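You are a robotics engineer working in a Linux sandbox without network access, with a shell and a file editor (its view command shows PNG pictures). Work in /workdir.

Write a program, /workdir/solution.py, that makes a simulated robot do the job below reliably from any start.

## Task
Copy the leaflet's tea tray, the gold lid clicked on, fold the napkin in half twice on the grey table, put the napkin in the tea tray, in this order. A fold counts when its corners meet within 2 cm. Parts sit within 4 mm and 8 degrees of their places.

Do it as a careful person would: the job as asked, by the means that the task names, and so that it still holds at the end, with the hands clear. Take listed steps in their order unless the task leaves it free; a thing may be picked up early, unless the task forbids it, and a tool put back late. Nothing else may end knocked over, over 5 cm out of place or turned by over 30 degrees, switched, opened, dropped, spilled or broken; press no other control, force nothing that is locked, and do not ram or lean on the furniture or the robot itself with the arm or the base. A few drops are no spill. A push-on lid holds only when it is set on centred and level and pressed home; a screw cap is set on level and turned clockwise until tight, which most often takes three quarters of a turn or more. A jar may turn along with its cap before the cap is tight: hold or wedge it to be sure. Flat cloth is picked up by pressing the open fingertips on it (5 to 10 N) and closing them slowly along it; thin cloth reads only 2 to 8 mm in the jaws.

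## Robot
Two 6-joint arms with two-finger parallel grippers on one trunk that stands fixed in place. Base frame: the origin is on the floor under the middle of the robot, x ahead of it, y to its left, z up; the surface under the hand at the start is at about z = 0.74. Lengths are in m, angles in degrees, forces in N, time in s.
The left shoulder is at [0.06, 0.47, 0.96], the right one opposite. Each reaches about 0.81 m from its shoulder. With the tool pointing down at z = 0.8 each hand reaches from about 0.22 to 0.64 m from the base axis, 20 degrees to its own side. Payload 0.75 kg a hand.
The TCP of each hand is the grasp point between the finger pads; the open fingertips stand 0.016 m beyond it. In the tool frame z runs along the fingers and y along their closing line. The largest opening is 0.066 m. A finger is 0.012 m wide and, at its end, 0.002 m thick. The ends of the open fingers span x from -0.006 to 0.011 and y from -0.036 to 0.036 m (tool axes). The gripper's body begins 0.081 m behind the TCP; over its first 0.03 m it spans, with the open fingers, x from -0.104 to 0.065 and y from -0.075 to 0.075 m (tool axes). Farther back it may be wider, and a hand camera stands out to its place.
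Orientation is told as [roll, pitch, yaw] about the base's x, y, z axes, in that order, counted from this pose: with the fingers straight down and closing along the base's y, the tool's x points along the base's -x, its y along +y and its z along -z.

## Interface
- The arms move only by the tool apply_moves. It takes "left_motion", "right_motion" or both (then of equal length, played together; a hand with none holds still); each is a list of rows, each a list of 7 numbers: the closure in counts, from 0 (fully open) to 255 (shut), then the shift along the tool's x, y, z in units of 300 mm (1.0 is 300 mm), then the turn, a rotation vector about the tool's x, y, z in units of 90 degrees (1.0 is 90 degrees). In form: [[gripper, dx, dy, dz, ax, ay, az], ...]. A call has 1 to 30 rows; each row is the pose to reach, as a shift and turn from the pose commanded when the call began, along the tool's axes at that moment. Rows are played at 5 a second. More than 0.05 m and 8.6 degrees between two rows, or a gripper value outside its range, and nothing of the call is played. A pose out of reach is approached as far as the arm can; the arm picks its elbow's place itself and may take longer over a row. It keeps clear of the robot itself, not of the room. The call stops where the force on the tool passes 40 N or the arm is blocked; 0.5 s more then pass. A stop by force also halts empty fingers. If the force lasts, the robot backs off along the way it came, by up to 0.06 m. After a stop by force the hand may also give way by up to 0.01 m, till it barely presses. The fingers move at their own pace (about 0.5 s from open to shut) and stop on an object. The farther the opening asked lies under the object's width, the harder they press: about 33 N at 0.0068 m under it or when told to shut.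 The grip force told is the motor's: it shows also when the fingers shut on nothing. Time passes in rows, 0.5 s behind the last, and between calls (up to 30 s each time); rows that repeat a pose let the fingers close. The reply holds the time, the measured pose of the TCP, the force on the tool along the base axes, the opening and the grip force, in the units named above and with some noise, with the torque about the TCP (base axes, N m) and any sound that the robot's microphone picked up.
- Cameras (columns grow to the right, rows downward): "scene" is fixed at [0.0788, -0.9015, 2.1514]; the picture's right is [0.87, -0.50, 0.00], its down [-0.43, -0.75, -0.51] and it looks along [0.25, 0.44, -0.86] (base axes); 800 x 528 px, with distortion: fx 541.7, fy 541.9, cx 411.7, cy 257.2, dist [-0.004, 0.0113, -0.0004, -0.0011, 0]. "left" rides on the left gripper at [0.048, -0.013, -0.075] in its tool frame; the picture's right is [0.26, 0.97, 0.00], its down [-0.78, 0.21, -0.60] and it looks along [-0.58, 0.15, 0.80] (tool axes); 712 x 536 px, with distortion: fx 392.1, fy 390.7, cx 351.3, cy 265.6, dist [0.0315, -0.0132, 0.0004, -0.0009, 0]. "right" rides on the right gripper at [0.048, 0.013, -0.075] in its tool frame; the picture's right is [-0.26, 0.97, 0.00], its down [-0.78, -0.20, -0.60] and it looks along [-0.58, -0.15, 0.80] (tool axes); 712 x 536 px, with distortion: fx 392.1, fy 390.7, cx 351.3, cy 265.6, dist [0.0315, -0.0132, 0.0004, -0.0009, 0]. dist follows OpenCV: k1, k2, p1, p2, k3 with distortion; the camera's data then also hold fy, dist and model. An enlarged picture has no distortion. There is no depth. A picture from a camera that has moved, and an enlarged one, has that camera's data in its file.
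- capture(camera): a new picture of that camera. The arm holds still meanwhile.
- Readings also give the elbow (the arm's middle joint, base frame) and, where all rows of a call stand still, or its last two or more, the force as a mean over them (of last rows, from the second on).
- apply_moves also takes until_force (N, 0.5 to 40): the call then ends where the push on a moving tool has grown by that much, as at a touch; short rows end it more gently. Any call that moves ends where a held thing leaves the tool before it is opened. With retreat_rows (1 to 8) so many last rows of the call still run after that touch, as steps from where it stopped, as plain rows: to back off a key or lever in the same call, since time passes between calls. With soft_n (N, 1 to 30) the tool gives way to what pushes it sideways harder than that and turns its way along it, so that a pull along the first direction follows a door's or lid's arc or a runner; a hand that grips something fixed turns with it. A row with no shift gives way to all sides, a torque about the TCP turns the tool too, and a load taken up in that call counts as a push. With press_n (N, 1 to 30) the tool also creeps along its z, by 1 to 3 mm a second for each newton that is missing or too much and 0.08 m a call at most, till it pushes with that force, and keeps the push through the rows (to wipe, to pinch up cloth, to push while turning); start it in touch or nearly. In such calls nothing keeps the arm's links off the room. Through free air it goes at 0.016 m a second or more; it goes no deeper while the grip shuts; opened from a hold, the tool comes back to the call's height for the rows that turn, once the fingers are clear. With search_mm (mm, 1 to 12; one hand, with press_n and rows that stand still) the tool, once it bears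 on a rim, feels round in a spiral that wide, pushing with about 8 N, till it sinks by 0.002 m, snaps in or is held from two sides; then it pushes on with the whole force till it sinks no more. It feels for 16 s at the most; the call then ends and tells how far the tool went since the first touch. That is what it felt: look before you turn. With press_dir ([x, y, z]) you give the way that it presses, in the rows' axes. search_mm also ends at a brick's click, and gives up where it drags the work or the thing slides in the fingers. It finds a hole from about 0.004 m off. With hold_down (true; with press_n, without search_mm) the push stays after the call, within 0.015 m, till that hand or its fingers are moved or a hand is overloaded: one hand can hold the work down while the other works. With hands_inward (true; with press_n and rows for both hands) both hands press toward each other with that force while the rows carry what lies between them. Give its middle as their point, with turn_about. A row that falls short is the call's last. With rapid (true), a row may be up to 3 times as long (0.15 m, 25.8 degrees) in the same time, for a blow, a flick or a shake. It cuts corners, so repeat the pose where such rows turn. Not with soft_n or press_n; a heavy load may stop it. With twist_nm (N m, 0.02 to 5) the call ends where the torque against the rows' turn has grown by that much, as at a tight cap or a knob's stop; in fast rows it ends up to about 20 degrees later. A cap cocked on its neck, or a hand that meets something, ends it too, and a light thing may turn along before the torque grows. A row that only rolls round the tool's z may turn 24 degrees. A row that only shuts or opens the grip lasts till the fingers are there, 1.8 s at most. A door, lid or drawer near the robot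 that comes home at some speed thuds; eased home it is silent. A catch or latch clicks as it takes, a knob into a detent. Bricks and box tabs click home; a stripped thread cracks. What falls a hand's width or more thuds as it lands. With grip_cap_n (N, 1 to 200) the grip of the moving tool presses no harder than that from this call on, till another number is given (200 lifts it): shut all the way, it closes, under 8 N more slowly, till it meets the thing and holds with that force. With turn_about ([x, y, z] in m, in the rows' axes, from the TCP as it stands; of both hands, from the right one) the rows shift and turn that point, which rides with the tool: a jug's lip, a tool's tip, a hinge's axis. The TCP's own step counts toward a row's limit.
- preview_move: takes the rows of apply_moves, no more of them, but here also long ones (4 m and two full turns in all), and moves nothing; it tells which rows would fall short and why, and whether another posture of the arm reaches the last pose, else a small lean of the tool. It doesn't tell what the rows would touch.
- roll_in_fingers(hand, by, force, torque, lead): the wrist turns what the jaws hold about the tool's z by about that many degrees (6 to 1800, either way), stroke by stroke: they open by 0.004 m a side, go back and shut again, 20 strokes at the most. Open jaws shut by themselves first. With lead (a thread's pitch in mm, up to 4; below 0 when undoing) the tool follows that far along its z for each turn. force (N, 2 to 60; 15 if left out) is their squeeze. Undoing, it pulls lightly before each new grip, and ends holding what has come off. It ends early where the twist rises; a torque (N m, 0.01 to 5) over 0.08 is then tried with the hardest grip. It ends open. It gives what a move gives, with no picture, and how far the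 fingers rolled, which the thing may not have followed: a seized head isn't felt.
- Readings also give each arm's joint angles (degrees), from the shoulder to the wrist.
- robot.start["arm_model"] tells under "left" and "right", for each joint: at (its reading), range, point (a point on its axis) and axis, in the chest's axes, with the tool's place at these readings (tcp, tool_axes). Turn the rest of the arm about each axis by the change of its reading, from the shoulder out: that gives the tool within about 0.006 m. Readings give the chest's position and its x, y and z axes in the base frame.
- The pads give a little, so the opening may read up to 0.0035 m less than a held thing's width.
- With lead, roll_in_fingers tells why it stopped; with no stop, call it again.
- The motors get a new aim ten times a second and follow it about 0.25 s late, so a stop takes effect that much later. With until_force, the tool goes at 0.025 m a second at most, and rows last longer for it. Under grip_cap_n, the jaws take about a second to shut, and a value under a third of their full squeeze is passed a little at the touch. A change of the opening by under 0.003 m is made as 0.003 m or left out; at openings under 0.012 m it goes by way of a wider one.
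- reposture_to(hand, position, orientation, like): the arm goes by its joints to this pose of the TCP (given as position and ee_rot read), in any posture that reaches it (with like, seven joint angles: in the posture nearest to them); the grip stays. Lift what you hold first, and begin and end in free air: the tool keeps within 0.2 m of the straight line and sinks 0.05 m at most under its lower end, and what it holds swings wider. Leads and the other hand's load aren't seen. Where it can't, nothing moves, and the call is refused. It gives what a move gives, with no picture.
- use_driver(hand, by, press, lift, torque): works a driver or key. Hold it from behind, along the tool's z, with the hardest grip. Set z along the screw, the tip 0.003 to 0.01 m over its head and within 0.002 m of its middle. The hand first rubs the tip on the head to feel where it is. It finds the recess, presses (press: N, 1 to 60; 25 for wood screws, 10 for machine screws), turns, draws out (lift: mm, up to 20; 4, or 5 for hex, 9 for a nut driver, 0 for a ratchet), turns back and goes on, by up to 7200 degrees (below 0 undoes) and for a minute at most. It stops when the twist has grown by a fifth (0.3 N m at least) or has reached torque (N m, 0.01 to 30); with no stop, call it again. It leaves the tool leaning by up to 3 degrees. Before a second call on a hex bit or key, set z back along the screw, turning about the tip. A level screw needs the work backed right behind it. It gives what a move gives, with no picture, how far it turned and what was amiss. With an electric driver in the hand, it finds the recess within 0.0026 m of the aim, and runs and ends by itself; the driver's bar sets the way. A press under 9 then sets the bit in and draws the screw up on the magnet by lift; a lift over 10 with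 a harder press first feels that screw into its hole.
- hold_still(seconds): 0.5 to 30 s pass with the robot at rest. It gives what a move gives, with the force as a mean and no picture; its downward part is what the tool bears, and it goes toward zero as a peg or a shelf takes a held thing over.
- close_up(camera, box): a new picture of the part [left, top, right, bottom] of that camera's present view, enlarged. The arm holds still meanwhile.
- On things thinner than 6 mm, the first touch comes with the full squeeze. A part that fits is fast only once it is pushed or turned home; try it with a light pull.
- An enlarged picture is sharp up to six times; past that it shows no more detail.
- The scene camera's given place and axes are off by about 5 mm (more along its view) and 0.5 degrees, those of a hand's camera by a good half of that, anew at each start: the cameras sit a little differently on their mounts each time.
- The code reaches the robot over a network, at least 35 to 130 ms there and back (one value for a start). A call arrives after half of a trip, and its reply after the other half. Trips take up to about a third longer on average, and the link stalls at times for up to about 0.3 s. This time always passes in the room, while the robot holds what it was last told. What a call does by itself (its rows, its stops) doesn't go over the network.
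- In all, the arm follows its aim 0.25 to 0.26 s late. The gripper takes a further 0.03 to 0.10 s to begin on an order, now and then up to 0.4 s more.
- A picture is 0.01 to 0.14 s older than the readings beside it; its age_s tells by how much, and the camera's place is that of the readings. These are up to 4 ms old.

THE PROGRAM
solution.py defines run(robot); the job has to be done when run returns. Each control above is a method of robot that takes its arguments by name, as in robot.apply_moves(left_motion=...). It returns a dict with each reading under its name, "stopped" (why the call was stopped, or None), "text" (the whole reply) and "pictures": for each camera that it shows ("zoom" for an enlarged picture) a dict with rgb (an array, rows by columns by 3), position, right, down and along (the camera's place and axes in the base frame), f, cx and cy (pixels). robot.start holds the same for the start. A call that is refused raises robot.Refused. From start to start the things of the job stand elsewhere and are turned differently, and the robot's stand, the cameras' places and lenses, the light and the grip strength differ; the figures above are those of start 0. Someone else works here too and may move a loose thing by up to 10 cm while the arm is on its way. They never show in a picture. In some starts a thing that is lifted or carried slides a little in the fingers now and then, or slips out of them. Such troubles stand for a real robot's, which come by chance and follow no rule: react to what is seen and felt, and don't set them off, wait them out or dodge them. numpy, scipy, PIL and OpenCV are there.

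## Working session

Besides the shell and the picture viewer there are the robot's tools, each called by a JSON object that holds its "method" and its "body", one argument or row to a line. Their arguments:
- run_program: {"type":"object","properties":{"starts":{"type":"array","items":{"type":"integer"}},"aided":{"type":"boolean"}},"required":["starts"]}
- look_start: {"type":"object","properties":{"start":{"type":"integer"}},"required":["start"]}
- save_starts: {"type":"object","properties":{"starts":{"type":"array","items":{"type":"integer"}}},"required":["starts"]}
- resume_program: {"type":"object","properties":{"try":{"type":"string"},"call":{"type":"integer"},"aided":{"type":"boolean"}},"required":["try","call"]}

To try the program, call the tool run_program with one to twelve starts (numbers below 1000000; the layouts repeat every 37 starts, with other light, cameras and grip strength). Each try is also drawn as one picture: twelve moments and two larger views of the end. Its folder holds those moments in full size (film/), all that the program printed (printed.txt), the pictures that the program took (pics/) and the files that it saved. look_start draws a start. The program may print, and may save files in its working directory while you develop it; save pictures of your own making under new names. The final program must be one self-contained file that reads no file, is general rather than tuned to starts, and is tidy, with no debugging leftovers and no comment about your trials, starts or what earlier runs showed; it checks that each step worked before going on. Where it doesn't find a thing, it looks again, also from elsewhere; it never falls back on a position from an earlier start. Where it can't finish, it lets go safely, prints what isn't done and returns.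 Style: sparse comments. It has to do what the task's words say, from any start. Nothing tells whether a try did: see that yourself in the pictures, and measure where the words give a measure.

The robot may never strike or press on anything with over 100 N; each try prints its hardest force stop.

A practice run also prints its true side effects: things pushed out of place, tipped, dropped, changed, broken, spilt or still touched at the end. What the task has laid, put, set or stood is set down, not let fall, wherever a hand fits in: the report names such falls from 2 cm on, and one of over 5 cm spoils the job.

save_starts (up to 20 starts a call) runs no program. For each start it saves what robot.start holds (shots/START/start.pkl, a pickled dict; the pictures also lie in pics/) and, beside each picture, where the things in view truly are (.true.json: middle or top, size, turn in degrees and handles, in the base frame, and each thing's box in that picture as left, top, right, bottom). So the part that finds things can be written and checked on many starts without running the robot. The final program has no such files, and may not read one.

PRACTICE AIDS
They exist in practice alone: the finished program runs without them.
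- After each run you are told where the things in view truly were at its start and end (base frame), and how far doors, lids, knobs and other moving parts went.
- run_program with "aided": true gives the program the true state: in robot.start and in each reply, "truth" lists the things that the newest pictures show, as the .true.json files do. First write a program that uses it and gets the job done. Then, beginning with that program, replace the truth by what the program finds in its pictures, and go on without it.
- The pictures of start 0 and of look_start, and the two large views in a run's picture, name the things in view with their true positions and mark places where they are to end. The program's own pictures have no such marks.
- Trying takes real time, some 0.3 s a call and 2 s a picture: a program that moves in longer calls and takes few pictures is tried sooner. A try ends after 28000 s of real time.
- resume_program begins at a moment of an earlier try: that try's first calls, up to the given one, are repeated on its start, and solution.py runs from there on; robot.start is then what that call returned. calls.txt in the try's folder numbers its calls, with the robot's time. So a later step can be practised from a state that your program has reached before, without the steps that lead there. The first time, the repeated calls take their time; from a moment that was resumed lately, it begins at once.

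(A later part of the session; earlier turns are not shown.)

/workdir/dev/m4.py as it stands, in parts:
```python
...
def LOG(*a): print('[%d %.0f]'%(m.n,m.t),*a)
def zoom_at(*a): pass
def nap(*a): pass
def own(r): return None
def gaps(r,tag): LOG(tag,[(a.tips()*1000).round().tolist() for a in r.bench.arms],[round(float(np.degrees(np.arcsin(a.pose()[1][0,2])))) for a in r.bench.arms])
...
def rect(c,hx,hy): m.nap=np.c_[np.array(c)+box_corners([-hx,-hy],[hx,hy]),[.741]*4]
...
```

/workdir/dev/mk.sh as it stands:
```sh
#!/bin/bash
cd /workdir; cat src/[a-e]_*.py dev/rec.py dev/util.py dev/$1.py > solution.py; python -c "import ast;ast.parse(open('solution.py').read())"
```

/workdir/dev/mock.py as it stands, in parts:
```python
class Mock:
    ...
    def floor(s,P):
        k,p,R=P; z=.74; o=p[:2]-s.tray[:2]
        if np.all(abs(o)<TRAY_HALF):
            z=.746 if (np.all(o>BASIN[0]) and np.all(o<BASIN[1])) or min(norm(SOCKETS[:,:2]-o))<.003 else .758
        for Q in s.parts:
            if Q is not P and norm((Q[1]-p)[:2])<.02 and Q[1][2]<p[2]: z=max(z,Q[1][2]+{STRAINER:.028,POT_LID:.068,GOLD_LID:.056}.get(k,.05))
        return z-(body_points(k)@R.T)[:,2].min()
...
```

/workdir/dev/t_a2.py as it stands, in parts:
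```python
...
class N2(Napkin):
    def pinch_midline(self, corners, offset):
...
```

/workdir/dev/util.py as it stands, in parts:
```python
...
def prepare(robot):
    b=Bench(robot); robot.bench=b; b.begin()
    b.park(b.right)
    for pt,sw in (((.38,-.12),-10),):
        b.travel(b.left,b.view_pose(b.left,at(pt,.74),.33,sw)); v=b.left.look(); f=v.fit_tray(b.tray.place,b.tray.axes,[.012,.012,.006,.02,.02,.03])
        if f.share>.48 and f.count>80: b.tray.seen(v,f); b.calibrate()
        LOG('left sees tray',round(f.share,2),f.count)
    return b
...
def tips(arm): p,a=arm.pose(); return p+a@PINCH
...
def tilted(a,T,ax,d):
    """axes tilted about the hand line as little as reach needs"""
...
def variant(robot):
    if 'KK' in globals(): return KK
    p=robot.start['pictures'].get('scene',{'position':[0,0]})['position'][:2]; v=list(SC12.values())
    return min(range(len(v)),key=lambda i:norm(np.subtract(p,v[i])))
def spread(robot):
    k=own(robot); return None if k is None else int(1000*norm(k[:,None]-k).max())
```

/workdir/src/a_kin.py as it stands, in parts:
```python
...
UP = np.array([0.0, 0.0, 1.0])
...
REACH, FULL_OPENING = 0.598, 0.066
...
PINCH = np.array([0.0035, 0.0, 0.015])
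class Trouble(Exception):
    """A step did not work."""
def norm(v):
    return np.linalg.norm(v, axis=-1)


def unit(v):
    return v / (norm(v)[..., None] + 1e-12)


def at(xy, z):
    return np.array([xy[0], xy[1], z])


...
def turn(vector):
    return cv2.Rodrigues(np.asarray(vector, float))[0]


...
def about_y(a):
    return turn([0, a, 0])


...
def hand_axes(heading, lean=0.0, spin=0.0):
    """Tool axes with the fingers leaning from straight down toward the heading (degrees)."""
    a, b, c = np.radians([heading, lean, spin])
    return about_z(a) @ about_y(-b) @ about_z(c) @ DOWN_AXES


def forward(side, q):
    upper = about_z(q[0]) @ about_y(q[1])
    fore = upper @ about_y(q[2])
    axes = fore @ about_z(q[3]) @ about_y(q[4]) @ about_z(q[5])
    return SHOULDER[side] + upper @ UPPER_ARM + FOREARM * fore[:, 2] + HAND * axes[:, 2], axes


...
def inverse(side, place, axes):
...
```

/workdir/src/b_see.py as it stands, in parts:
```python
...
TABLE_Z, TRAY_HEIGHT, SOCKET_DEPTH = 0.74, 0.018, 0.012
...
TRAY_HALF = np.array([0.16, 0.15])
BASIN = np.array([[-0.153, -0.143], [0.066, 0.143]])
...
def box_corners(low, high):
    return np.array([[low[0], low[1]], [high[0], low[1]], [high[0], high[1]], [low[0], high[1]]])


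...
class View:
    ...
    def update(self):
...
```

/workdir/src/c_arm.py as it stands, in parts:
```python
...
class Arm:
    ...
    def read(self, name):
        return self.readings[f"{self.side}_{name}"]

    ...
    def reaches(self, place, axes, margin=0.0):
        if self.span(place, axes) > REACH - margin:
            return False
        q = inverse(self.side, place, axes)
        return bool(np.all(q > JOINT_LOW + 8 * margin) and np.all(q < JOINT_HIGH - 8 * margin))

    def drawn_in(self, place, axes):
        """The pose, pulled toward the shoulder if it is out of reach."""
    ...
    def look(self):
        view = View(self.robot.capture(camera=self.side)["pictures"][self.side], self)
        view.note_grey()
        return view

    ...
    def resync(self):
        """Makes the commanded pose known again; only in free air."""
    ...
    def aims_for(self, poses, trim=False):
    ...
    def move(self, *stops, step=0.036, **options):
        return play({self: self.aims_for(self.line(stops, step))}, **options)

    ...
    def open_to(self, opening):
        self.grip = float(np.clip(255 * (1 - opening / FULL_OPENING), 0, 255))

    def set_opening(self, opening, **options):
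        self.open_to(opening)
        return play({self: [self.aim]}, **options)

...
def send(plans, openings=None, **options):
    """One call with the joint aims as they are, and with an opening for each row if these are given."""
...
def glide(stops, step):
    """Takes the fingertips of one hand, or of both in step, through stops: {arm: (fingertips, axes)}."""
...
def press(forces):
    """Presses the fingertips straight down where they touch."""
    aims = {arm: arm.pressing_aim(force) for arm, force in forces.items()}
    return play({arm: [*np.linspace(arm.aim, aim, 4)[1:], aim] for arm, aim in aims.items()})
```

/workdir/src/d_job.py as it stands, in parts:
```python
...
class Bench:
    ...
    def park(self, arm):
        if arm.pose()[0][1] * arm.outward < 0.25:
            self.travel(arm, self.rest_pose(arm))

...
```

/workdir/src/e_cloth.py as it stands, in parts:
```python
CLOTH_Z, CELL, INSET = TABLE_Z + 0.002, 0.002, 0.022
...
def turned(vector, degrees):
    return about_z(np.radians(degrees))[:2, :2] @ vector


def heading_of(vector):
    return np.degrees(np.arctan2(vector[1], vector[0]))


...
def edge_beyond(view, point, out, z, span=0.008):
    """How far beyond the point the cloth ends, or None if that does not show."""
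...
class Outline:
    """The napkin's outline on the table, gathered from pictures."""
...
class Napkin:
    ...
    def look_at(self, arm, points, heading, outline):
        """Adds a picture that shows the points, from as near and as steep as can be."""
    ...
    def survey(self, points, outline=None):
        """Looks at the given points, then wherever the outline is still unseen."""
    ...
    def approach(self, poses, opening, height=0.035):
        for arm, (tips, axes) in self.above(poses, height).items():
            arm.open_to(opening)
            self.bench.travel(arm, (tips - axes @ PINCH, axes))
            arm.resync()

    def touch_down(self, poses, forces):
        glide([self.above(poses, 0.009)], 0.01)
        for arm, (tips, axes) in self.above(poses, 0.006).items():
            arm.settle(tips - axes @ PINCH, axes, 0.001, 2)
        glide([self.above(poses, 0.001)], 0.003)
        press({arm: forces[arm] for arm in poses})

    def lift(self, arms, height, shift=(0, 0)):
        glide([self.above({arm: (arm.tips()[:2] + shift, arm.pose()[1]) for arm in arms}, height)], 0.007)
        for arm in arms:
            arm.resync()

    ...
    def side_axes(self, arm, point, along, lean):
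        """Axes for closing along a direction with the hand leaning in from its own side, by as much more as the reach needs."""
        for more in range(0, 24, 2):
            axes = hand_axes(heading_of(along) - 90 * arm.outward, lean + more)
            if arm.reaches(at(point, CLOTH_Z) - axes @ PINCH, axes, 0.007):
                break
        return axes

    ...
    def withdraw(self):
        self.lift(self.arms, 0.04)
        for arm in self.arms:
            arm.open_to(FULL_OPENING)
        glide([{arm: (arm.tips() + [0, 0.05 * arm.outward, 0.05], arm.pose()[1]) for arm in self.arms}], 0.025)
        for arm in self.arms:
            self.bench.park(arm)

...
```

```bash
cd /workdir; cat > dev/t_e2.py <<'EOF'
V={}
class N5(Napkin):
    def fold_once(self, poses, crease, y):
        half = norm(self.left.tips() - self.right.tips()) / 2 + 0.0015
        self.lift(self.arms, 0.02)
        glide([{arm: arm.tilted(at(arm.tips(), TABLE_Z + 0.187), poses[arm][1], X) for arm in self.arms}], 0.012)

        def pose(ahead, height, tilt=0.0):
            up = {arm: max(V['tilt1'] * arm.outward, 0) * min(height / 0.15, 1) for arm in self.arms}
            return {arm: arm.tilted(np.array([crease - 0.215 + ahead, y + arm.outward * half, self.floor[arm] + height + up[arm]]),
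                                    about_y(np.radians(tilt)) @ hand_axes(-90 * arm.outward, 14), -X) for arm in self.arms}

        way = np.array([(0, 0.165), (0.085, 0.151), (0.125, 0.122), (0.17, 0.072), (0.215, 0.014)])
        glide([pose(0, 0.185), pose(*way[0])], 0.012)
        run = np.r_[0, np.cumsum(norm(np.diff(way, axis=0)))]
        marks = np.r_[np.linspace(0, run[-1] - 0.012, 1 + int(np.ceil((run[-1] - 0.012) / 0.04)))[1:], run[-1] - 0.003, run[-1]]
        stops = [pose(np.interp(s, run, way[:, 0]), np.interp(s, run, way[:, 1]), 8 * max(2 * s / run[-1] - 1, 0)) for s in marks]
        send({arm: arm.aims_for([arm.drawn_in(tips - axes @ PINCH, axes) for tips, axes in (stop[arm] for stop in stops)]) for arm in self.arms}, rapid=True)
        send({arm: [arm.aim] for arm in self.arms}, [0.018])
        glide([pose(0.239, 0.018, 8), pose(0.243, 0.04)], 0.008)
        for arm in self.arms:
            arm.open_to(FULL_OPENING)
            arm.resync()

    def together(self, tips, axes, wish=0):
        for angle in sorted(range(-60, 61), key=lambda a: abs(a - wish)):
            poses = {arm: (tips[arm], turn(np.radians([angle, 0, 0])) @ axes[arm]) for arm in self.arms}
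            if all(arm.reaches(p - a @ PINCH, a, 0.004) for arm, (p, a) in poses.items()):
                self.tilt = angle
                return poses
        raise Trouble('no tilt')

    def strip(self, mid):
        o = self.look_at(self.right, mid + box_corners((-.086, -.172), (.086, -.02)), 30, Outline(self.bench.tray)); self.bench.park(self.right)
        self.look_at(self.left, mid + box_corners((-.086, -.02), (.086, .172)), 0, o)
        c = o.corners(); along = unit(c[2] + c[3] - c[0] - c[1]); across = turned(along, -90)
        rel = o.rim - c.mean(0); a, b = rel @ across, rel @ along
        def middle(side):
            edge = np.median(a[(abs(b) < 0.03) & (a * side > 0)])
            ends = b[abs(a - edge + side * 0.028) < 0.008]
            LOG('  length', side, round(np.ptp(ends) * 1000))
            return c.mean(0) + edge * across + (ends.max() + ends.min()) / 2 * along
        near, far = middle(-1), middle(1)
        LOG('  bulge', round(((c[0] + c[3]) / 2 - near) @ across * 1000, 1), 'crease', round(((c[1] + c[2]) / 2 - far) @ across * 1000, 1), 'width', round((far - near) @ across * 1000), 'skew', round((far - near) @ along * 1000, 1))
        return c, near, far, along, across

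    def stroke(self, arm, shift):
        goal = arm.tips()[:2] + shift
        for _ in range(4):
            miss = (goal - arm.tips()[:2]) @ unit(shift)
            LOG('   stroke miss', round(miss * 1000, 1))
            if miss < 0.001:
                break
            place, axes = forward(arm.side, arm.aim)
            send({arm: [inverse(arm.side, place + at(unit(shift) * (miss + 0.001) * t, 0), axes) for t in (0.25, 0.5, 0.75, 1)]})

    def flush(self, c, near, far, along, across):
        L, R = self.left, self.right
        points = {L: near + 0.005 * across - 0.004 * along, R: c[0] + 0.014 * across + 0.042 * along}
        poses = {arm: (p, self.side_axes(arm, p, across, 20)) for arm, p in points.items()}
        self.approach(poses, 0.03, 0.025)
        d = edge_beyond(L.look(), near, -across, CLOTH_Z); LOG('  margin seen', d and round(d * 1000, 1))
        poses[L] = points[L] - (d or 0) * across, poses[L][1]
        for arm in self.arms: arm.open_to(0)
        forces = {L: 7, R: 4}
        self.touch_down(poses, forces); L.look(); R.look(); GAPS('s pressed')
        t0 = L.tips()
        self.stroke(R, -V['s'] * along); R.look(); GAPS('s stroked'); LOG('   L moved', ((L.tips() - t0) * 1000).round(1), ((L.tips()[:2] - poses[L][0]) * 1000).round(1))
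        press(forces)
        self.withdraw()

    def fold_again(self, c, near, far, along, across):
        L, R = self.left, self.right
        hd = heading_of(across)
        shape = {R: (V['lean'], 0), L: (6, 0)}
        poses = {L: (far - 0.016 * across, hand_axes(hd, 6)), R: (near + V['inset'] * across, hand_axes(hd, *shape[R]))}
        self.approach(poses, 0.053, 0.025)
        d = edge_beyond(R.look(), near, -across, CLOTH_Z, 0.02); LOG('  edge seen', d and round(d * 1000, 1))
        poses[R] = poses[R][0] - (d or 0) * across, poses[R][1]
        forces = {R: 7, L: 9}
        self.touch_down(poses, forces); view = R.look(); GAPS('2 pressed')
        LOG('  inset', [(lambda e: e and round(e * 1000, 1))(edge_beyond(view, R.tips()[:2] + s * 0.02 * along, -across, CLOTH_Z, 0.004)) for s in (-1, 1)])
        self.work_jaws(forces, 0)
        R.look(); GAPS('2 pinched'); LOG('  open', [arm.read('opening') for arm in self.arms], [((a.tips()[:2] - poses[a][0]) * 1000).round(1).tolist() for a in self.arms])
        half = norm(L.tips() - R.tips()) / 2 + V['t2']; mid = (L.tips() + R.tips())[:2] / 2
        self.lift(self.arms, 0.02)
        axes = {arm: hand_axes(0, *shape[arm]) for arm in self.arms}
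        def pose(y, height, wish=0):
            return self.together({arm: np.array([mid[0] + arm.outward * half, y, self.floor[arm] + height]) for arm in self.arms}, axes, wish)
        glide([pose(mid[1], 0.05), pose(mid[1] + 0.01, 0.12), pose(mid[1] + 0.02, 0.19)], 0.012)
        R.look(); GAPS('2 hang0'); LOG('  open', [arm.read('opening') for arm in self.arms], self.tilt)
        end = -0.02
        way = np.array([(0, 0.166), (0.075, 0.152), (0.115, 0.125), (0.16, 0.075), (0.215, 0.018)])
        glide([pose(end + 0.215, 0.186), pose(end + 0.215, 0.166)], 0.012)
        run = np.r_[0, np.cumsum(norm(np.diff(way, axis=0)))]
        marks = np.r_[np.linspace(0, run[-1] - 0.012, 1 + int(np.ceil((run[-1] - 0.012) / 0.045)))[1:], run[-1] - 0.003, run[-1]]
        stops = [pose(end + 0.215 - np.interp(s, run, way[:, 0]), np.interp(s, run, way[:, 1])) for s in marks]
        send({arm: arm.aims_for([arm.drawn_in(tips - ax @ PINCH, ax) for tips, ax in (stop[arm] for stop in stops)]) for arm in self.arms}, rapid=True)
        send({arm: [arm.aim] for arm in self.arms}, [0.018])
        glide([pose(end - 0.02, 0.024), pose(end - 0.024, 0.045)], 0.008)
        for arm in self.arms:
            arm.open_to(FULL_OPENING)
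            arm.resync()
        glide([{arm: (arm.tips() + [0.03 * arm.outward, 0.05 * arm.outward, 0.05], arm.pose()[1]) for arm in self.arms}], 0.025)
        for arm in self.arms:
            self.bench.park(arm)
        return np.array([mid[0], end + 0.065])

    @staticmethod
    def work_jaws(forces, opening, still=(0, 0), pace=0.0052, extra=0.002):
        for _ in range(5):
            start = max(arm.read("opening") for arm in forces)
            end = max(opening, 0.014)
            widths = np.r_[np.linspace(start, end, 2 + int(abs(start - end) / pace)) if abs(start - end) > 0.004 else [], opening]
            shifts = (start - np.r_[widths[1:], opening]) / 2 + extra * np.sign(start - opening)
            poses = {arm: forward(arm.side, arm.aim) for arm in forces}
            plans = {arm: [inverse(arm.side, place + shift * at(still, 0), axes) for shift in shifts] for arm, (place, axes) in poses.items()}
            if not send(plans, widths)["stopped"]:
                break
            for arm in forces:
                arm.open_to(min(other.read("opening") for other in forces))
            press(forces)
        for arm in forces:
            arm.open_to(opening)

    def put_in_tray(self, outline):
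        arm, tray, corners, depth = self.right, self.bench.tray, outline.corners(), 0.042
        along = unit(corners[1] - corners[0])
        inward, crease = turned(along, 90), corners[:2].mean(0)
        band = (outline.rim[abs((outline.rim - crease) @ along) < 0.02] - crease) @ inward
        point = crease + (np.median(band[band < 0.08]) + depth / 2 - 0.008) * inward
        poses = {arm: (point, turn(at(along, 0) * np.radians(2)) @ hand_axes(heading_of(along), 20))}
        self.approach(poses, depth + 0.016)
        self.touch_down({arm: poses[arm]}, {arm: 5})
        arm.look(); GAPS('3 pressed'); inner = arm.tips()[:2] + inward * arm.read('opening') / 2
        self.work_jaws({arm: 5}, 0, inward, extra=V['extra'])
        LOG('PINCH 3', arm.read('opening'), 'inner moved', ((arm.tips()[:2] + inward * arm.read('opening') / 2 - inner) * 1000).round(1)); arm.look(); GAPS('3 pinched')
        self.lift([arm], 0.02)
        basin = tray.place + tray.axes @ at(BASIN.mean(0), 0)

        def pose(y, height, roll):
            return {arm: arm.tilted(basin + tray.axes @ [0, y, height], turn(np.radians([roll, 0, 0])) @ hand_axes(0, 8), Y)}

        end = depth - 0.105
        if V['mode'] == 'low':
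            self.lift([arm], 0.038, -0.01 * inward)
            glide([pose(min(TRAY_HALF[1] + 0.03, arm.tips()[1] - basin[1] - 0.05), 0.04, 15), pose(TRAY_HALF[1] - 0.06, 0.045, 15)], 0.01)
            arm.look(); GAPS('3 rim')
            glide([pose(end + 0.04, 0.038, 15), pose(end, 0.02, 30)], 0.01)
        else:
            y = arm.tips()[1] - basin[1]
            glide([pose(y, 0.1, 0), pose(y - 0.02, 0.175, 0), pose(end + 0.185, 0.175, 0), pose(end + 0.185, 0.143, 0)], 0.014)
            ZOOM(arm.tips() - 0.07 * UP, 0.12); GAPS('3 hang')
            way = [(0.04, 0.138, 0), (0.075, 0.125, 4), (0.11, 0.1, 10), (0.145, 0.066, 18), (0.175, 0.032, 26), (0.183, 0.023, 30), (0.185, 0.02, 30)]
            stops = [pose(end + 0.185 - a, h, r)[arm] for a, h, r in way]
            send({arm: arm.aims_for([(t - ax @ PINCH, ax) for t, ax in stops])}, rapid=True)
        arm.look(); GAPS('3 laid')
        arm.set_opening(0.018)
        glide([pose(end - depth, 0.035, 30), pose(end - depth - 0.01, 0.08, 20)], 0.008)
        arm.open_to(FULL_OPENING)
        arm.move((arm.pose()[0] + [0, -.05, .1], arm.pose()[1]))
        ZOOM(basin, .14); GAPS('END'); LOG('SPREAD END', SPREAD())

def main(robot):
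    global GAPS,NAP,ZOOM,SPREAD
    def GAPS(tag): gaps(robot,tag)
    def NAP(): nap(robot,'  ')
    def ZOOM(p,h): zoom_at(robot,p,h)
    def SPREAD(): return spread(robot)
    k=variant(robot)
    s,inset,lean,t2,tilt1,mode,extra=[(8,7.5,33,1,0,'low',6),(8,7.5,33,1,0,'hang',2),(8,7.5,33,4,0,'hang',6),(11,7.5,33,1,0,'low',6),(11,7.5,33,4,0,'hang',4),(8,5,40,1,0,'low',9),
        (8,5,40,4,0,'hang',6),(0,5,40,1,0,'low',6),(0,5,40,4,0,'hang',6),(8,10,33,1,0,'low',4),(0,7.5,33,4,20,'hang',6),(0,7.5,33,4,-20,'low',6)][k]
    V.update(s=s/1000,lean=lean,inset=inset/1000,t2=t2/1000,tilt1=tilt1/1000,mode=mode,extra=extra/1000); LOG('VARIANT',V)
    b=prepare(robot); N=N5(b); R,L=b.right,b.left
    c=N.survey([(.45,.1),(.45,-.1)]).corners() if own(robot) is None else own(robot)[[1,2,3,0],:2]
    N.fold_once(N.pinch_midline(c),.445,.05); N.withdraw(); mid=np.array([.385,.05])
    if hasattr(robot,'nap') and isinstance(robot.nap,np.ndarray): rect(mid,.086,.1715)
    st=N.strip(mid); GAPS('FOLD 1')
    if s:
        N.flush(*st); ZOOM(at(mid,.75),.16); st=N.strip(mid); GAPS('FLUSH')
    mid=N.fold_again(*st)
    if hasattr(robot,'nap') and isinstance(robot.nap,np.ndarray): rect(mid,.086,.086)
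    o=N.look_at(R,mid+box_corners((-.1,-.1),(.1,.1)),60,Outline(b.tray)); GAPS('FOLD 2'); LOG('SPREAD',spread(robot))
    N.put_in_tray(o)
EOF
for k in 1 5 10; do echo K=$k; K=$k python dev/m4.py 49 t_e2 2>&1 | cut -c1-170 | tail -42; done
```

```text
K=1
[50 117]   bulge -0.9 crease 1.9 width 168 skew 1.0
[50 117] FOLD 1 [[344.0, 110.0, 1055.0], [417.0, -331.0, 935.0]] [-10, 0]
HANDGAP 52 11
HANDGAP 52 6
HANDGAP 52 2
[53 126]   margin seen 3.4
HANDGAP 54 5
HANDGAP 55 4
HANDGAP 56 3
HANDGAP 57 4
HANDGAP 58 4
[60 136] s pressed [[298.0, 52.0, 741.0], [310.0, -81.0, 742.0]] [-1, 0]
[60 136]    stroke miss 8.0
HANDGAP 61 6
[61 137]    stroke miss 2.3
HANDGAP 62 12
[62 138]    stroke miss -0.9
[63 138] s stroked [[298.0, 52.0, 741.0], [310.0, -90.0, 742.0]] [-1, 0]
[63 138]    L moved [0. 0. 0.] [-3.5  5. ]
HANDGAP 64 15
HANDGAP 65 19
[73 166]   length -1 342
[73 166]   length 1 342
[73 166]   bulge -0.9 crease 1.9 width 168 skew 1.0
[73 166] FLUSH [[344.0, 110.0, 1055.0], [417.0, -331.0, 935.0]] [-10, 0]
[76 174]   edge seen 5.4
[82 184] 2 pressed [[446.0, 56.0, 740.0], [298.0, 41.0, 743.0]] [5, 32]
[82 184]   inset [np.float64(4.6), np.float64(5.0)]
[84 189] 2 pinched [[442.0, 60.0, 740.0], [298.0, 40.0, 742.0]] [4, 32]
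[84 189]   open [0.002, 0.002] [[-9.8, 9.3], [-4.2, -11.0]]
[87 200] 2 hang0 [[444.0, 70.0, 929.0], [296.0, 70.0, 929.0]] [6, 33]
[87 200]   open [0.002, 0.002] 0
[96 231] FOLD 2 [[417.0, 331.0, 935.0], [370.0, -65.0, 1041.0]] [0, 0]
[96 231] SPREAD None
[102 241] 3 pressed [[417.0, 331.0, 935.0], [365.0, -31.0, 742.0]] [0, 19]
[103 244] PINCH 3 0.002 inner moved [ 0.6 -3. ]
[104 244] 3 pinched [[417.0, 331.0, 935.0], [366.0, -6.0, 741.0]] [0, 19]
[106 252] 3 hang [[417.0, 331.0, 935.0], [395.0, -162.0, 883.0]] [0, 8]
[108 254] 3 laid [[417.0, 331.0, 935.0], [395.0, -347.0, 760.0]] [0, 8]
[111 260] END [[417.0, 331.0, 935.0], [396.0, -449.0, 920.0]] [0, 8]
[111 260] SPREAD END None
real 14.749414443969727 sim 260.0000000000001 calls 111
K=5
[50 117]   bulge -0.9 crease 1.9 width 168 skew 1.0
[50 117] FOLD 1 [[344.0, 110.0, 1055.0], [417.0, -331.0, 935.0]] [-10, 0]
HANDGAP 52 11
HANDGAP 52 6
HANDGAP 52 2
[53 126]   margin seen 3.4
HANDGAP 54 5
HANDGAP 55 4
HANDGAP 56 3
HANDGAP 57 4
HANDGAP 58 4
[60 136] s pressed [[298.0, 52.0, 741.0], [310.0, -81.0, 742.0]] [-1, 0]
[60 136]    stroke miss 8.0
HANDGAP 61 6
[61 137]    stroke miss 2.3
HANDGAP 62 12
[62 138]    stroke miss -0.9
[63 138] s stroked [[298.0, 52.0, 741.0], [310.0, -90.0, 742.0]] [-1, 0]
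[63 138]    L moved [0. 0. 0.] [-3.5  5. ]
HANDGAP 64 15
HANDGAP 65 19
[73 166]   length -1 342
[73 166]   length 1 342
[73 166]   bulge -0.9 crease 1.9 width 168 skew 1.0
[73 166] FLUSH [[344.0, 110.0, 1055.0], [417.0, -331.0, 935.0]] [-10, 0]
[76 174]   edge seen 6.6
[82 184] 2 pressed [[446.0, 56.0, 740.0], [295.0, 40.0, 744.0]] [5, 39]
[82 184]   inset [np.float64(3.0), np.float64(3.4)]
[84 189] 2 pinched [[442.0, 60.0, 740.0], [294.0, 40.0, 743.0]] [4, 39]
[84 189]   open [0.002, 0.002] [[-9.8, 9.3], [-3.8, -10.9]]
[87 200] 2 hang0 [[444.0, 70.0, 929.0], [293.0, 70.0, 929.0]] [6, 40]
[87 200]   open [0.002, 0.002] 0
[96 232] FOLD 2 [[417.0, 331.0, 935.0], [369.0, -64.0, 1041.0]] [0, 0]
[96 232] SPREAD None
[102 241] 3 pressed [[417.0, 331.0, 935.0], [364.0, -31.0, 742.0]] [0, 19]
[103 244] PINCH 3 0.002 inner moved [0.9 3.9]
[104 244] 3 pinched [[417.0, 331.0, 935.0], [365.0, 1.0, 741.0]] [0, 19]
[108 252] 3 rim [[417.0, 331.0, 935.0], [395.0, -194.0, 785.0]] [0, 8]
[110 257] 3 laid [[417.0, 331.0, 935.0], [396.0, -347.0, 760.0]] [0, 8]
[113 263] END [[417.0, 331.0, 935.0], [396.0, -449.0, 920.0]] [0, 8]
[113 263] SPREAD END None
real 15.796823024749756 sim 263.00000000000006 calls 113
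K=10
[0 0] VARIANT {'s': 0.0, 'lean': 33, 'inset': 0.0075, 't2': 0.004, 'tilt1': 0.02, 'mode': 'hang', 'extra': 0.006}
[13 21] left sees tray 0.84 446
[26 41]   corners left [[-2.0, 0.0], [0.0, -2.0]]
[28 45]   corners right [[-2.0, -2.0], [-2.0, 0.0]]
[36 64] PINCH 1 [(0.002, np.float64(0.7387)), (0.002, np.float64(0.7389))]
[50 118]   length -1 342
[50 118]   length 1 342
[50 118]   bulge -0.9 crease 1.9 width 168 skew 1.0
[50 118] FOLD 1 [[344.0, 110.0, 1055.0], [417.0, -331.0, 935.0]] [-10, 0]
[53 125]   edge seen 5.4
[59 135] 2 pressed [[446.0, 56.0, 740.0], [298.0, 41.0, 743.0]] [5, 32]
[59 135]   inset [np.float64(4.6), np.float64(5.0)]
[61 140] 2 pinched [[442.0, 60.0, 740.0], [298.0, 40.0, 742.0]] [4, 32]
[61 140]   open [0.002, 0.002] [[-9.8, 9.3], [-4.2, -11.0]]
[64 152] 2 hang0 [[447.0, 70.0, 929.0], [293.0, 70.0, 929.0]] [6, 33]
[64 152]   open [0.002, 0.002] 0
[73 183] FOLD 2 [[417.0, 331.0, 935.0], [370.0, -65.0, 1041.0]] [0, 0]
[73 183] SPREAD None
[79 193] 3 pressed [[417.0, 331.0, 935.0], [365.0, -31.0, 742.0]] [0, 19]
[80 195] PINCH 3 0.002 inner moved [0.7 1. ]
[81 195] 3 pinched [[417.0, 331.0, 935.0], [366.0, -2.0, 741.0]] [0, 19]
[83 203] 3 hang [[417.0, 331.0, 935.0], [395.0, -162.0, 883.0]] [0, 8]
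[85 205] 3 laid [[417.0, 331.0, 935.0], [395.0, -347.0, 760.0]] [0, 8]
[88 211] END [[417.0, 331.0, 935.0], [396.0, -449.0, 920.0]] [0, 8]
[88 211] SPREAD END None
real 15.177557468414307 sim 211.4 calls 88
```

```bash
cd /workdir; python - <<'EOF'
s=open('dev/t_e2.py').read()
s=s.replace("self.side_axes(arm, p, across, 20)","self.side_axes(arm, p, across, 32)")
s=s.replace("""[(8,7.5,33,1,0,'low',6),(8,7.5,33,1,0,'hang',2),(8,7.5,33,4,0,'hang',6),(11,7.5,33,1,0,'low',6),(11,7.5,33,4,0,'hang',4),(8,5,40,1,0,'low',9),
        (8,5,40,4,0,'hang',6),(0,5,40,1,0,'low',6),(0,5,40,4,0,'hang',6),(8,10,33,1,0,'low',4),(0,7.5,33,4,20,'hang',6),(0,7.5,33,4,-20,'low',6)]""",
"""[(8,10,33,1,0,'low',6),(8,10,33,1,0,'hang',2),(8,10,33,4,0,'hang',6),(11,10,33,1,0,'low',6),(11,10,33,4,0,'hang',4),(8,7.5,40,1,0,'low',9),
        (8,7.5,40,4,0,'hang',6),(0,7.5,40,1,0,'low',6),(0,7.5,40,4,0,'hang',6),(8,13,33,1,0,'low',4),(0,10,33,4,20,'hang',6),(0,10,33,4,-20,'low',6)]""")
open('dev/t_e2.py','w').write(s)
EOF
K=0 python dev/m4.py 49 t_e2 2>&1 | grep -E "HAND|Q5|DRAWN|Error|Trouble|real"; dev/mk.sh t_e2
```

```text
real 15.390658378601074 sim 263.00000000000006 calls 113
```

{"method": "run_program", "body": {
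  "starts": [12,49,86,123,160,197,234,271,308,345,382,419],
  "aided": true
}}

```text
start 12: the program ran to its end; ended at 229 s after 117 calls; force stops 0; side effects: none; picture: runs/038_start12/film.png
truly, at the start (base frame, m): small tea cup middle [0.302, 0.528, 0.767], turned -171.0 degrees; small tea cup middle [0.642, 0.343, 0.767], turned 64.0 degrees; honey pot middle [0.728, 0.306, 0.777], turned -121.0 degrees; honey pot lid middle [0.284, 0.393, 0.754], turned 155.0 degrees; tea caddy middle [0.428, 0.483, 0.773], turned 168.0 degrees; tea strainer middle [0.464, 0.576, 0.754], turned -94.0 degrees; caddy lid middle [0.5, 0.399, 0.748], turned -68.0 degrees; napkin middle [0.458, 0.088, 0.74], its own corners [[0.283, 0.267, 0.741], [0.283, -0.077, 0.741], [0.624, -0.084, 0.741], [0.625, 0.26, 0.741]], 100% lying open; grey table top [0.585, 0.06, 0.74], turned -90.0 degrees; tea tray top [0.396, -0.285, 0.746], turned -90.0 degrees; tea tray middle [0.44, -0.285, 0.749], turned -90.0 degrees
truly, at the end (base frame, m): small tea cup middle [0.302, 0.528, 0.767], turned -171.0 degrees; small tea cup middle [0.642, 0.343, 0.767], turned 64.0 degrees; honey pot middle [0.728, 0.306, 0.777], turned -121.0 degrees; honey pot lid middle [0.284, 0.393, 0.754], turned 155.0 degrees; tea caddy middle [0.428, 0.483, 0.773], turned 168.0 degrees; tea strainer middle [0.464, 0.576, 0.754], turned -94.0 degrees; caddy lid middle [0.5, 0.399, 0.748], turned -68.0 degrees; napkin middle [0.389, -0.285, 0.75], its own corners [[0.292, -0.21, 0.747], [0.296, -0.239, 0.747], [0.315, -0.204, 0.747], [0.302, -0.204, 0.747]], 27% lying open; grey table top [0.585, 0.06, 0.74], turned -90.0 degrees; tea tray top [0.396, -0.285, 0.746], turned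 -90.0 degrees; tea tray middle [0.44, -0.285, 0.749], turned -90.0 degrees

start 49: the program ran to its end; ended at 226 s after 112 calls; force stops 0; side effects: none; picture: runs/038_start49/film.png
truly, at the start (base frame, m): small tea cup middle [0.302, 0.528, 0.767], turned -171.0 degrees; small tea cup middle [0.642, 0.343, 0.767], turned 64.0 degrees; honey pot middle [0.728, 0.306, 0.777], turned -121.0 degrees; honey pot lid middle [0.284, 0.393, 0.754], turned 155.0 degrees; tea caddy middle [0.428, 0.483, 0.773], turned 168.0 degrees; tea strainer middle [0.464, 0.576, 0.754], turned -94.0 degrees; caddy lid middle [0.5, 0.399, 0.748], turned -68.0 degrees; napkin middle [0.458, 0.088, 0.74], its own corners [[0.283, 0.267, 0.741], [0.283, -0.077, 0.741], [0.624, -0.084, 0.741], [0.625, 0.26, 0.741]], 100% lying open; grey table top [0.585, 0.06, 0.74], turned -90.0 degrees; tea tray top [0.396, -0.285, 0.746], turned -90.0 degrees; tea tray middle [0.44, -0.285, 0.749], turned -90.0 degrees
truly, at the end (base frame, m): small tea cup middle [0.302, 0.528, 0.767], turned -171.0 degrees; small tea cup middle [0.642, 0.343, 0.767], turned 64.0 degrees; honey pot middle [0.728, 0.306, 0.777], turned -121.0 degrees; honey pot lid middle [0.284, 0.393, 0.754], turned 155.0 degrees; tea caddy middle [0.428, 0.483, 0.773], turned 168.0 degrees; tea strainer middle [0.464, 0.576, 0.754], turned -94.0 degrees; caddy lid middle [0.5, 0.399, 0.748], turned -68.0 degrees; napkin middle [0.385, -0.294, 0.752], its own corners [[0.301, -0.213, 0.747], [0.312, -0.229, 0.747], [0.304, -0.219, 0.747], [0.318, -0.208, 0.747]], 25% lying open; grey table top [0.585, 0.06, 0.74], turned -90.0 degrees; tea tray middle [0.44, -0.285, 0.749], turned -90.0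 degrees

start 86: the program ran to its end; ended at 235 s after 111 calls; force stops 0; side effects: none; picture: runs/038_start86/film.png
truly, at the start (base frame, m): small tea cup middle [0.302, 0.528, 0.767], turned -171.0 degrees; small tea cup middle [0.642, 0.343, 0.767], turned 64.0 degrees; honey pot middle [0.728, 0.306, 0.777], turned -121.0 degrees; honey pot lid middle [0.284, 0.393, 0.754], turned 155.0 degrees; tea caddy middle [0.428, 0.484, 0.773], turned 168.0 degrees; tea strainer middle [0.464, 0.576, 0.754], turned -94.0 degrees; caddy lid middle [0.5, 0.4, 0.748], turned -68.0 degrees; napkin middle [0.458, 0.088, 0.74], its own corners [[0.283, 0.267, 0.741], [0.283, -0.076, 0.741], [0.624, -0.083, 0.741], [0.624, 0.26, 0.741]], 100% lying open; grey table top [0.585, 0.06, 0.74], turned -90.0 degrees; tea tray top [0.397, -0.285, 0.746], turned -90.0 degrees; tea tray middle [0.44, -0.285, 0.749], turned -90.0 degrees
truly, at the end (base frame, m): small tea cup middle [0.302, 0.528, 0.767], turned -171.0 degrees; small tea cup middle [0.642, 0.343, 0.767], turned 64.0 degrees; honey pot middle [0.728, 0.306, 0.777], turned -121.0 degrees; honey pot lid middle [0.284, 0.393, 0.754], turned 155.0 degrees; tea caddy middle [0.428, 0.484, 0.773], turned 168.0 degrees; tea strainer middle [0.464, 0.576, 0.754], turned -94.0 degrees; caddy lid middle [0.5, 0.4, 0.748], turned -68.0 degrees; napkin middle [0.385, -0.291, 0.752], its own corners [[0.35, -0.212, 0.758], [0.335, -0.267, 0.747], [0.324, -0.243, 0.746], [0.295, -0.231, 0.747]], 25% lying open; grey table top [0.585, 0.06, 0.74], turned -90.0 degrees; tea tray top [0.397, -0.285, 0.746], turned -90.0 degrees; tea tray middle [0.44, -0.285, 0.749], turned -90.0 degrees

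start 123: the program ran to its end; ended at 229 s after 112 calls; force stops 0; side effects: none; picture: runs/038_start123/film.png
truly, at the start (base frame, m): small tea cup middle [0.302, 0.528, 0.767], turned -171.0 degrees; small tea cup middle [0.642, 0.343, 0.767], turned 64.0 degrees; honey pot middle [0.728, 0.306, 0.777], turned -121.0 degrees; honey pot lid middle [0.284, 0.393, 0.754], turned 155.0 degrees; tea caddy middle [0.428, 0.483, 0.773], turned 168.0 degrees; tea strainer middle [0.464, 0.576, 0.754], turned -94.0 degrees; caddy lid middle [0.5, 0.399, 0.748], turned -68.0 degrees; napkin middle [0.458, 0.088, 0.74], its own corners [[0.283, 0.267, 0.741], [0.283, -0.077, 0.741], [0.624, -0.084, 0.741], [0.625, 0.26, 0.741]], 100% lying open; grey table top [0.585, 0.06, 0.74], turned -90.0 degrees; tea tray top [0.396, -0.285, 0.746], turned -90.0 degrees; tea tray middle [0.44, -0.285, 0.749], turned -90.0 degrees
truly, at the end (base frame, m): small tea cup middle [0.302, 0.528, 0.767], turned -171.0 degrees; small tea cup middle [0.642, 0.343, 0.767], turned 64.0 degrees; honey pot middle [0.728, 0.306, 0.777], turned -121.0 degrees; honey pot lid middle [0.284, 0.393, 0.754], turned 155.0 degrees; tea caddy middle [0.428, 0.483, 0.773], turned 168.0 degrees; tea strainer middle [0.464, 0.576, 0.754], turned -94.0 degrees; caddy lid middle [0.5, 0.399, 0.748], turned -68.0 degrees; napkin middle [0.386, -0.284, 0.752], its own corners [[0.277, -0.235, 0.764], [0.314, -0.209, 0.747], [0.304, -0.209, 0.748], [0.3, -0.206, 0.748]], 27% lying open; grey table top [0.585, 0.06, 0.74], turned -90.0 degrees; tea tray middle [0.44, -0.285, 0.749], turned -90.0 degrees

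start 160: the program ran to its end; ended at 246 s after 116 calls; force stops 0; side effects: none; picture: runs/038_start160/film.png
truly, at the start (base frame, m): small tea cup middle [0.302, 0.528, 0.767], turned -171.0 degrees; small tea cup middle [0.642, 0.343, 0.767], turned 64.0 degrees; honey pot middle [0.728, 0.306, 0.777], turned -121.0 degrees; honey pot lid middle [0.284, 0.393, 0.754], turned 155.0 degrees; tea caddy middle [0.428, 0.484, 0.773], turned 168.0 degrees; tea strainer middle [0.464, 0.576, 0.754], turned -94.0 degrees; caddy lid middle [0.5, 0.4, 0.748], turned -68.0 degrees; napkin middle [0.458, 0.088, 0.74], its own corners [[0.283, 0.267, 0.741], [0.283, -0.076, 0.741], [0.624, -0.083, 0.741], [0.624, 0.26, 0.741]], 100% lying open; grey table top [0.585, 0.06, 0.74], turned -90.0 degrees; tea tray top [0.397, -0.285, 0.746], turned -90.0 degrees; tea tray middle [0.44, -0.285, 0.749], turned -90.0 degrees
truly, at the end (base frame, m): small tea cup middle [0.302, 0.528, 0.767], turned -171.0 degrees; small tea cup middle [0.642, 0.343, 0.767], turned 64.0 degrees; honey pot middle [0.728, 0.306, 0.777], turned -121.0 degrees; honey pot lid middle [0.284, 0.393, 0.754], turned 155.0 degrees; tea caddy middle [0.428, 0.484, 0.773], turned 168.0 degrees; tea strainer middle [0.464, 0.576, 0.754], turned -94.0 degrees; caddy lid middle [0.5, 0.4, 0.748], turned -68.0 degrees; napkin middle [0.395, -0.293, 0.753], its own corners [[0.308, -0.248, 0.747], [0.353, -0.253, 0.748], [0.316, -0.204, 0.747], [0.339, -0.197, 0.747]], 28% lying open; grey table top [0.585, 0.06, 0.74], turned -90.0 degrees; tea tray top [0.397, -0.285, 0.746], turned -90.0 degrees; tea tray middle [0.44, -0.285, 0.749], turned -90.0 degrees

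start 197: the program ran to its end; ended at 232 s after 116 calls; force stops 0; side effects: none; picture: runs/038_start197/film.png
truly, at the start (base frame, m): small tea cup middle [0.302, 0.528, 0.767], turned -171.0 degrees; small tea cup middle [0.642, 0.343, 0.767], turned 64.0 degrees; honey pot middle [0.728, 0.306, 0.777], turned -121.0 degrees; honey pot lid middle [0.284, 0.393, 0.754], turned 155.0 degrees; tea caddy middle [0.428, 0.484, 0.773], turned 168.0 degrees; tea strainer middle [0.464, 0.576, 0.754], turned -94.0 degrees; caddy lid middle [0.5, 0.4, 0.748], turned -68.0 degrees; napkin middle [0.458, 0.088, 0.74], its own corners [[0.283, 0.267, 0.741], [0.283, -0.076, 0.741], [0.624, -0.083, 0.741], [0.624, 0.26, 0.741]], 100% lying open; grey table top [0.585, 0.06, 0.74], turned -90.0 degrees; tea tray top [0.397, -0.285, 0.746], turned -90.0 degrees; tea tray middle [0.44, -0.285, 0.749], turned -90.0 degrees
truly, at the end (base frame, m): small tea cup middle [0.302, 0.528, 0.767], turned -171.0 degrees; small tea cup middle [0.642, 0.343, 0.767], turned 64.0 degrees; honey pot middle [0.728, 0.306, 0.777], turned -121.0 degrees; honey pot lid middle [0.284, 0.393, 0.754], turned 155.0 degrees; tea caddy middle [0.428, 0.484, 0.773], turned 168.0 degrees; tea strainer middle [0.464, 0.576, 0.754], turned -94.0 degrees; caddy lid middle [0.5, 0.4, 0.748], turned -68.0 degrees; napkin middle [0.392, -0.294, 0.752], its own corners [[0.289, -0.228, 0.747], [0.324, -0.223, 0.747], [0.313, -0.226, 0.747], [0.296, -0.228, 0.747]], 25% lying open; grey table top [0.585, 0.06, 0.74], turned -90.0 degrees; tea tray top [0.396, -0.285, 0.746], turned -90.0 degrees; tea tray middle [0.44, -0.285, 0.749], turned -90.0 degrees

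start 234: the program ran to its end; ended at 228 s after 114 calls; force stops 0; side effects: none; picture: runs/038_start234/film.png
truly, at the start (base frame, m): small tea cup middle [0.302, 0.528, 0.767], turned -171.0 degrees; small tea cup middle [0.642, 0.343, 0.767], turned 64.0 degrees; honey pot middle [0.728, 0.306, 0.777], turned -121.0 degrees; honey pot lid middle [0.284, 0.393, 0.754], turned 155.0 degrees; tea caddy middle [0.428, 0.483, 0.773], turned 168.0 degrees; tea strainer middle [0.464, 0.576, 0.754], turned -94.0 degrees; caddy lid middle [0.5, 0.399, 0.748], turned -68.0 degrees; napkin middle [0.458, 0.088, 0.74], its own corners [[0.283, 0.267, 0.741], [0.283, -0.077, 0.741], [0.624, -0.084, 0.741], [0.625, 0.26, 0.741]], 100% lying open; grey table top [0.585, 0.06, 0.74], turned -90.0 degrees; tea tray top [0.396, -0.285, 0.746], turned -90.0 degrees; tea tray middle [0.44, -0.285, 0.749], turned -90.0 degrees
truly, at the end (base frame, m): small tea cup middle [0.302, 0.528, 0.767], turned -171.0 degrees; small tea cup middle [0.642, 0.343, 0.767], turned 64.0 degrees; honey pot middle [0.728, 0.306, 0.777], turned -121.0 degrees; honey pot lid middle [0.284, 0.393, 0.754], turned 155.0 degrees; tea caddy middle [0.428, 0.483, 0.773], turned 168.0 degrees; caddy lid middle [0.5, 0.399, 0.748], turned -68.0 degrees; napkin middle [0.391, -0.304, 0.751], its own corners [[0.303, -0.234, 0.75], [0.306, -0.239, 0.747], [0.299, -0.232, 0.748], [0.31, -0.226, 0.749]], 26% lying open; grey table top [0.585, 0.06, 0.74], turned -90.0 degrees; tea tray top [0.396, -0.285, 0.746], turned -90.0 degrees; tea tray middle [0.44, -0.285, 0.749], turned -90.0 degrees

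start 271: the program ran to its end; ended at 186 s after 86 calls; force stops 0; side effects: none; picture: runs/038_start271/film.png
truly, at the start (base frame, m): small tea cup middle [0.302, 0.528, 0.767], turned -171.0 degrees; small tea cup middle [0.642, 0.343, 0.767], turned 64.0 degrees; honey pot middle [0.728, 0.306, 0.777], turned -121.0 degrees; honey pot lid middle [0.284, 0.393, 0.754], turned 155.0 degrees; tea caddy middle [0.428, 0.483, 0.773], turned 168.0 degrees; tea strainer middle [0.464, 0.576, 0.754], turned -94.0 degrees; caddy lid middle [0.5, 0.399, 0.748], turned -68.0 degrees; napkin middle [0.458, 0.088, 0.74], its own corners [[0.283, 0.267, 0.741], [0.283, -0.077, 0.741], [0.624, -0.084, 0.741], [0.625, 0.26, 0.741]], 100% lying open; grey table top [0.585, 0.06, 0.74], turned -90.0 degrees; tea tray top [0.396, -0.285, 0.746], turned -90.0 degrees; tea tray middle [0.44, -0.285, 0.749], turned -90.0 degrees
truly, at the end (base frame, m): small tea cup middle [0.302, 0.528, 0.767], turned -171.0 degrees; small tea cup middle [0.642, 0.343, 0.767], turned 64.0 degrees; honey pot middle [0.728, 0.306, 0.777], turned -121.0 degrees; honey pot lid middle [0.284, 0.393, 0.754], turned 155.0 degrees; tea caddy middle [0.428, 0.483, 0.773], turned 168.0 degrees; tea strainer middle [0.464, 0.576, 0.754], turned -94.0 degrees; caddy lid middle [0.5, 0.399, 0.748], turned -68.0 degrees; napkin middle [0.399, -0.292, 0.75], its own corners [[0.311, -0.211, 0.749], [0.326, -0.214, 0.747], [0.322, -0.205, 0.747], [0.319, -0.21, 0.748]], 26% lying open; grey table top [0.585, 0.06, 0.74], turned -90.0 degrees; tea tray top [0.396, -0.285, 0.746], turned -90.0 degrees; tea tray middle [0.44, -0.285, 0.749], turned -90.0 degrees

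start 308: the program ran to its end; ended at 187 s after 88 calls; force stops 0; side effects: none; picture: runs/038_start308/film.png
truly, at the start (base frame, m): small tea cup middle [0.302, 0.528, 0.767], turned -171.0 degrees; small tea cup middle [0.642, 0.343, 0.767], turned 64.0 degrees; honey pot middle [0.728, 0.306, 0.777], turned -121.0 degrees; tea caddy middle [0.428, 0.483, 0.773], turned 168.0 degrees; tea strainer middle [0.464, 0.576, 0.754], turned -94.0 degrees; caddy lid middle [0.5, 0.399, 0.748], turned -68.0 degrees; napkin middle [0.458, 0.088, 0.74], its own corners [[0.283, 0.267, 0.741], [0.283, -0.077, 0.741], [0.624, -0.084, 0.741], [0.625, 0.26, 0.741]], 100% lying open; grey table top [0.585, 0.06, 0.74], turned -90.0 degrees; tea tray top [0.396, -0.285, 0.746], turned -90.0 degrees
truly, at the end (base frame, m): small tea cup middle [0.302, 0.528, 0.767], turned -171.0 degrees; small tea cup middle [0.642, 0.343, 0.767], turned 64.0 degrees; honey pot middle [0.728, 0.306, 0.777], turned -121.0 degrees; honey pot lid middle [0.284, 0.393, 0.754], turned 155.0 degrees; tea caddy middle [0.428, 0.483, 0.773], turned 168.0 degrees; tea strainer middle [0.464, 0.576, 0.754], turned -94.0 degrees; caddy lid middle [0.5, 0.399, 0.748], turned -68.0 degrees; napkin middle [0.41, -0.264, 0.758], its own corners [[0.31, -0.216, 0.749], [0.334, -0.269, 0.747], [0.475, -0.139, 0.763], [0.45, -0.125, 0.772]], 31% lying open; grey table top [0.585, 0.06, 0.74], turned -90.0 degrees; tea tray middle [0.44, -0.285, 0.749], turned -90.0 degrees

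start 345: the program ran to its end; ended at 243 s after 117 calls; force stops 0; side effects: none; picture: runs/038_start345/film.png
truly, at the start (base frame, m): small tea cup middle [0.302, 0.528, 0.767], turned -171.0 degrees; small tea cup middle [0.642, 0.343, 0.767], turned 64.0 degrees; honey pot middle [0.728, 0.306, 0.777], turned -121.0 degrees; honey pot lid middle [0.284, 0.393, 0.754], turned 155.0 degrees; tea caddy middle [0.428, 0.483, 0.773], turned 168.0 degrees; tea strainer middle [0.464, 0.576, 0.754], turned -94.0 degrees; caddy lid middle [0.5, 0.399, 0.748], turned -68.0 degrees; napkin middle [0.458, 0.088, 0.74], its own corners [[0.283, 0.267, 0.741], [0.283, -0.077, 0.741], [0.624, -0.084, 0.741], [0.625, 0.26, 0.741]], 100% lying open; grey table top [0.585, 0.06, 0.74], turned -90.0 degrees; tea tray top [0.396, -0.285, 0.746], turned -90.0 degrees
truly, at the end (base frame, m): small tea cup middle [0.302, 0.528, 0.767], turned -171.0 degrees; small tea cup middle [0.642, 0.343, 0.767], turned 64.0 degrees; honey pot middle [0.728, 0.306, 0.777], turned -121.0 degrees; honey pot lid middle [0.284, 0.393, 0.754], turned 155.0 degrees; tea caddy middle [0.428, 0.483, 0.773], turned 168.0 degrees; tea strainer middle [0.464, 0.576, 0.754], turned -94.0 degrees; caddy lid middle [0.5, 0.399, 0.748], turned -68.0 degrees; napkin middle [0.38, -0.296, 0.75], its own corners [[0.268, -0.253, 0.767], [0.287, -0.245, 0.752], [0.287, -0.238, 0.754], [0.282, -0.24, 0.762]], 28% lying open; grey table top [0.585, 0.06, 0.74], turned -90.0 degrees; tea tray top [0.396, -0.285, 0.746], turned -90.0 degrees; tea tray middle [0.44, -0.285, 0.749], turned -90.0 degrees

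start 382: the program ran to its end; ended at 181 s after 87 calls; force stops 0; side effects: none; picture: runs/038_start382/film.png
truly, at the start (base frame, m): small tea cup middle [0.302, 0.528, 0.767], turned -171.0 degrees; small tea cup middle [0.642, 0.343, 0.767], turned 64.0 degrees; honey pot middle [0.728, 0.306, 0.777], turned -121.0 degrees; honey pot lid middle [0.284, 0.393, 0.754], turned 155.0 degrees; tea caddy middle [0.428, 0.483, 0.773], turned 168.0 degrees; tea strainer middle [0.464, 0.576, 0.754], turned -94.0 degrees; caddy lid middle [0.5, 0.399, 0.748], turned -68.0 degrees; napkin middle [0.458, 0.088, 0.74], its own corners [[0.283, 0.267, 0.741], [0.283, -0.077, 0.741], [0.624, -0.084, 0.741], [0.625, 0.26, 0.741]], 100% lying open; grey table top [0.585, 0.06, 0.74], turned -90.0 degrees; tea tray top [0.396, -0.285, 0.746], turned -90.0 degrees; tea tray middle [0.44, -0.285, 0.749], turned -90.0 degrees
truly, at the end (base frame, m): small tea cup middle [0.302, 0.528, 0.767], turned -171.0 degrees; small tea cup middle [0.642, 0.343, 0.767], turned 64.0 degrees; honey pot middle [0.728, 0.306, 0.777], turned -121.0 degrees; honey pot lid middle [0.284, 0.393, 0.754], turned 155.0 degrees; tea caddy middle [0.428, 0.483, 0.773], turned 168.0 degrees; tea strainer middle [0.464, 0.576, 0.754], turned -94.0 degrees; caddy lid middle [0.5, 0.399, 0.748], turned -68.0 degrees; napkin middle [0.398, -0.286, 0.757], its own corners [[0.298, -0.22, 0.747], [0.383, -0.247, 0.746], [0.311, -0.219, 0.747], [0.333, -0.199, 0.747]], 27% lying open; grey table top [0.585, 0.06, 0.74], turned -90.0 degrees; tea tray top [0.396, -0.285, 0.746], turned -90.0 degrees; tea tray middle [0.44, -0.285, 0.749], turned -90.0 degrees

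start 419: the program ran to its end; ended at 179 s after 87 calls; force stops 0; side effects: none; picture: runs/038_start419/film.png
truly, at the start (base frame, m): small tea cup middle [0.302, 0.528, 0.767], turned -171.0 degrees; small tea cup middle [0.642, 0.343, 0.767], turned 64.0 degrees; honey pot middle [0.728, 0.306, 0.777], turned -121.0 degrees; honey pot lid middle [0.284, 0.393, 0.754], turned 155.0 degrees; tea caddy middle [0.428, 0.483, 0.773], turned 168.0 degrees; tea strainer middle [0.464, 0.576, 0.754], turned -94.0 degrees; caddy lid middle [0.5, 0.399, 0.748], turned -68.0 degrees; napkin middle [0.458, 0.088, 0.74], its own corners [[0.283, 0.267, 0.741], [0.283, -0.077, 0.741], [0.624, -0.084, 0.741], [0.625, 0.26, 0.741]], 100% lying open; grey table top [0.585, 0.06, 0.74], turned -90.0 degrees; tea tray top [0.396, -0.285, 0.746], turned -90.0 degrees; tea tray middle [0.44, -0.285, 0.749], turned -90.0 degrees
truly, at the end (base frame, m): small tea cup middle [0.302, 0.528, 0.767], turned -171.0 degrees; small tea cup middle [0.642, 0.343, 0.767], turned 64.0 degrees; honey pot middle [0.728, 0.306, 0.777], turned -121.0 degrees; honey pot lid middle [0.284, 0.393, 0.754], turned 155.0 degrees; tea caddy middle [0.428, 0.483, 0.773], turned 168.0 degrees; tea strainer middle [0.464, 0.576, 0.754], turned -94.0 degrees; caddy lid middle [0.5, 0.399, 0.748], turned -68.0 degrees; napkin middle [0.393, -0.3, 0.751], its own corners [[0.322, -0.215, 0.75], [0.321, -0.216, 0.747], [0.324, -0.203, 0.747], [0.335, -0.206, 0.748]], 27% lying open; grey table top [0.585, 0.06, 0.74], turned -90.0 degrees; tea tray top [0.396, -0.285, 0.746], turned -90.0 degrees; tea tray middle [0.44, -0.285, 0.749], turned -90.0 degrees
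```

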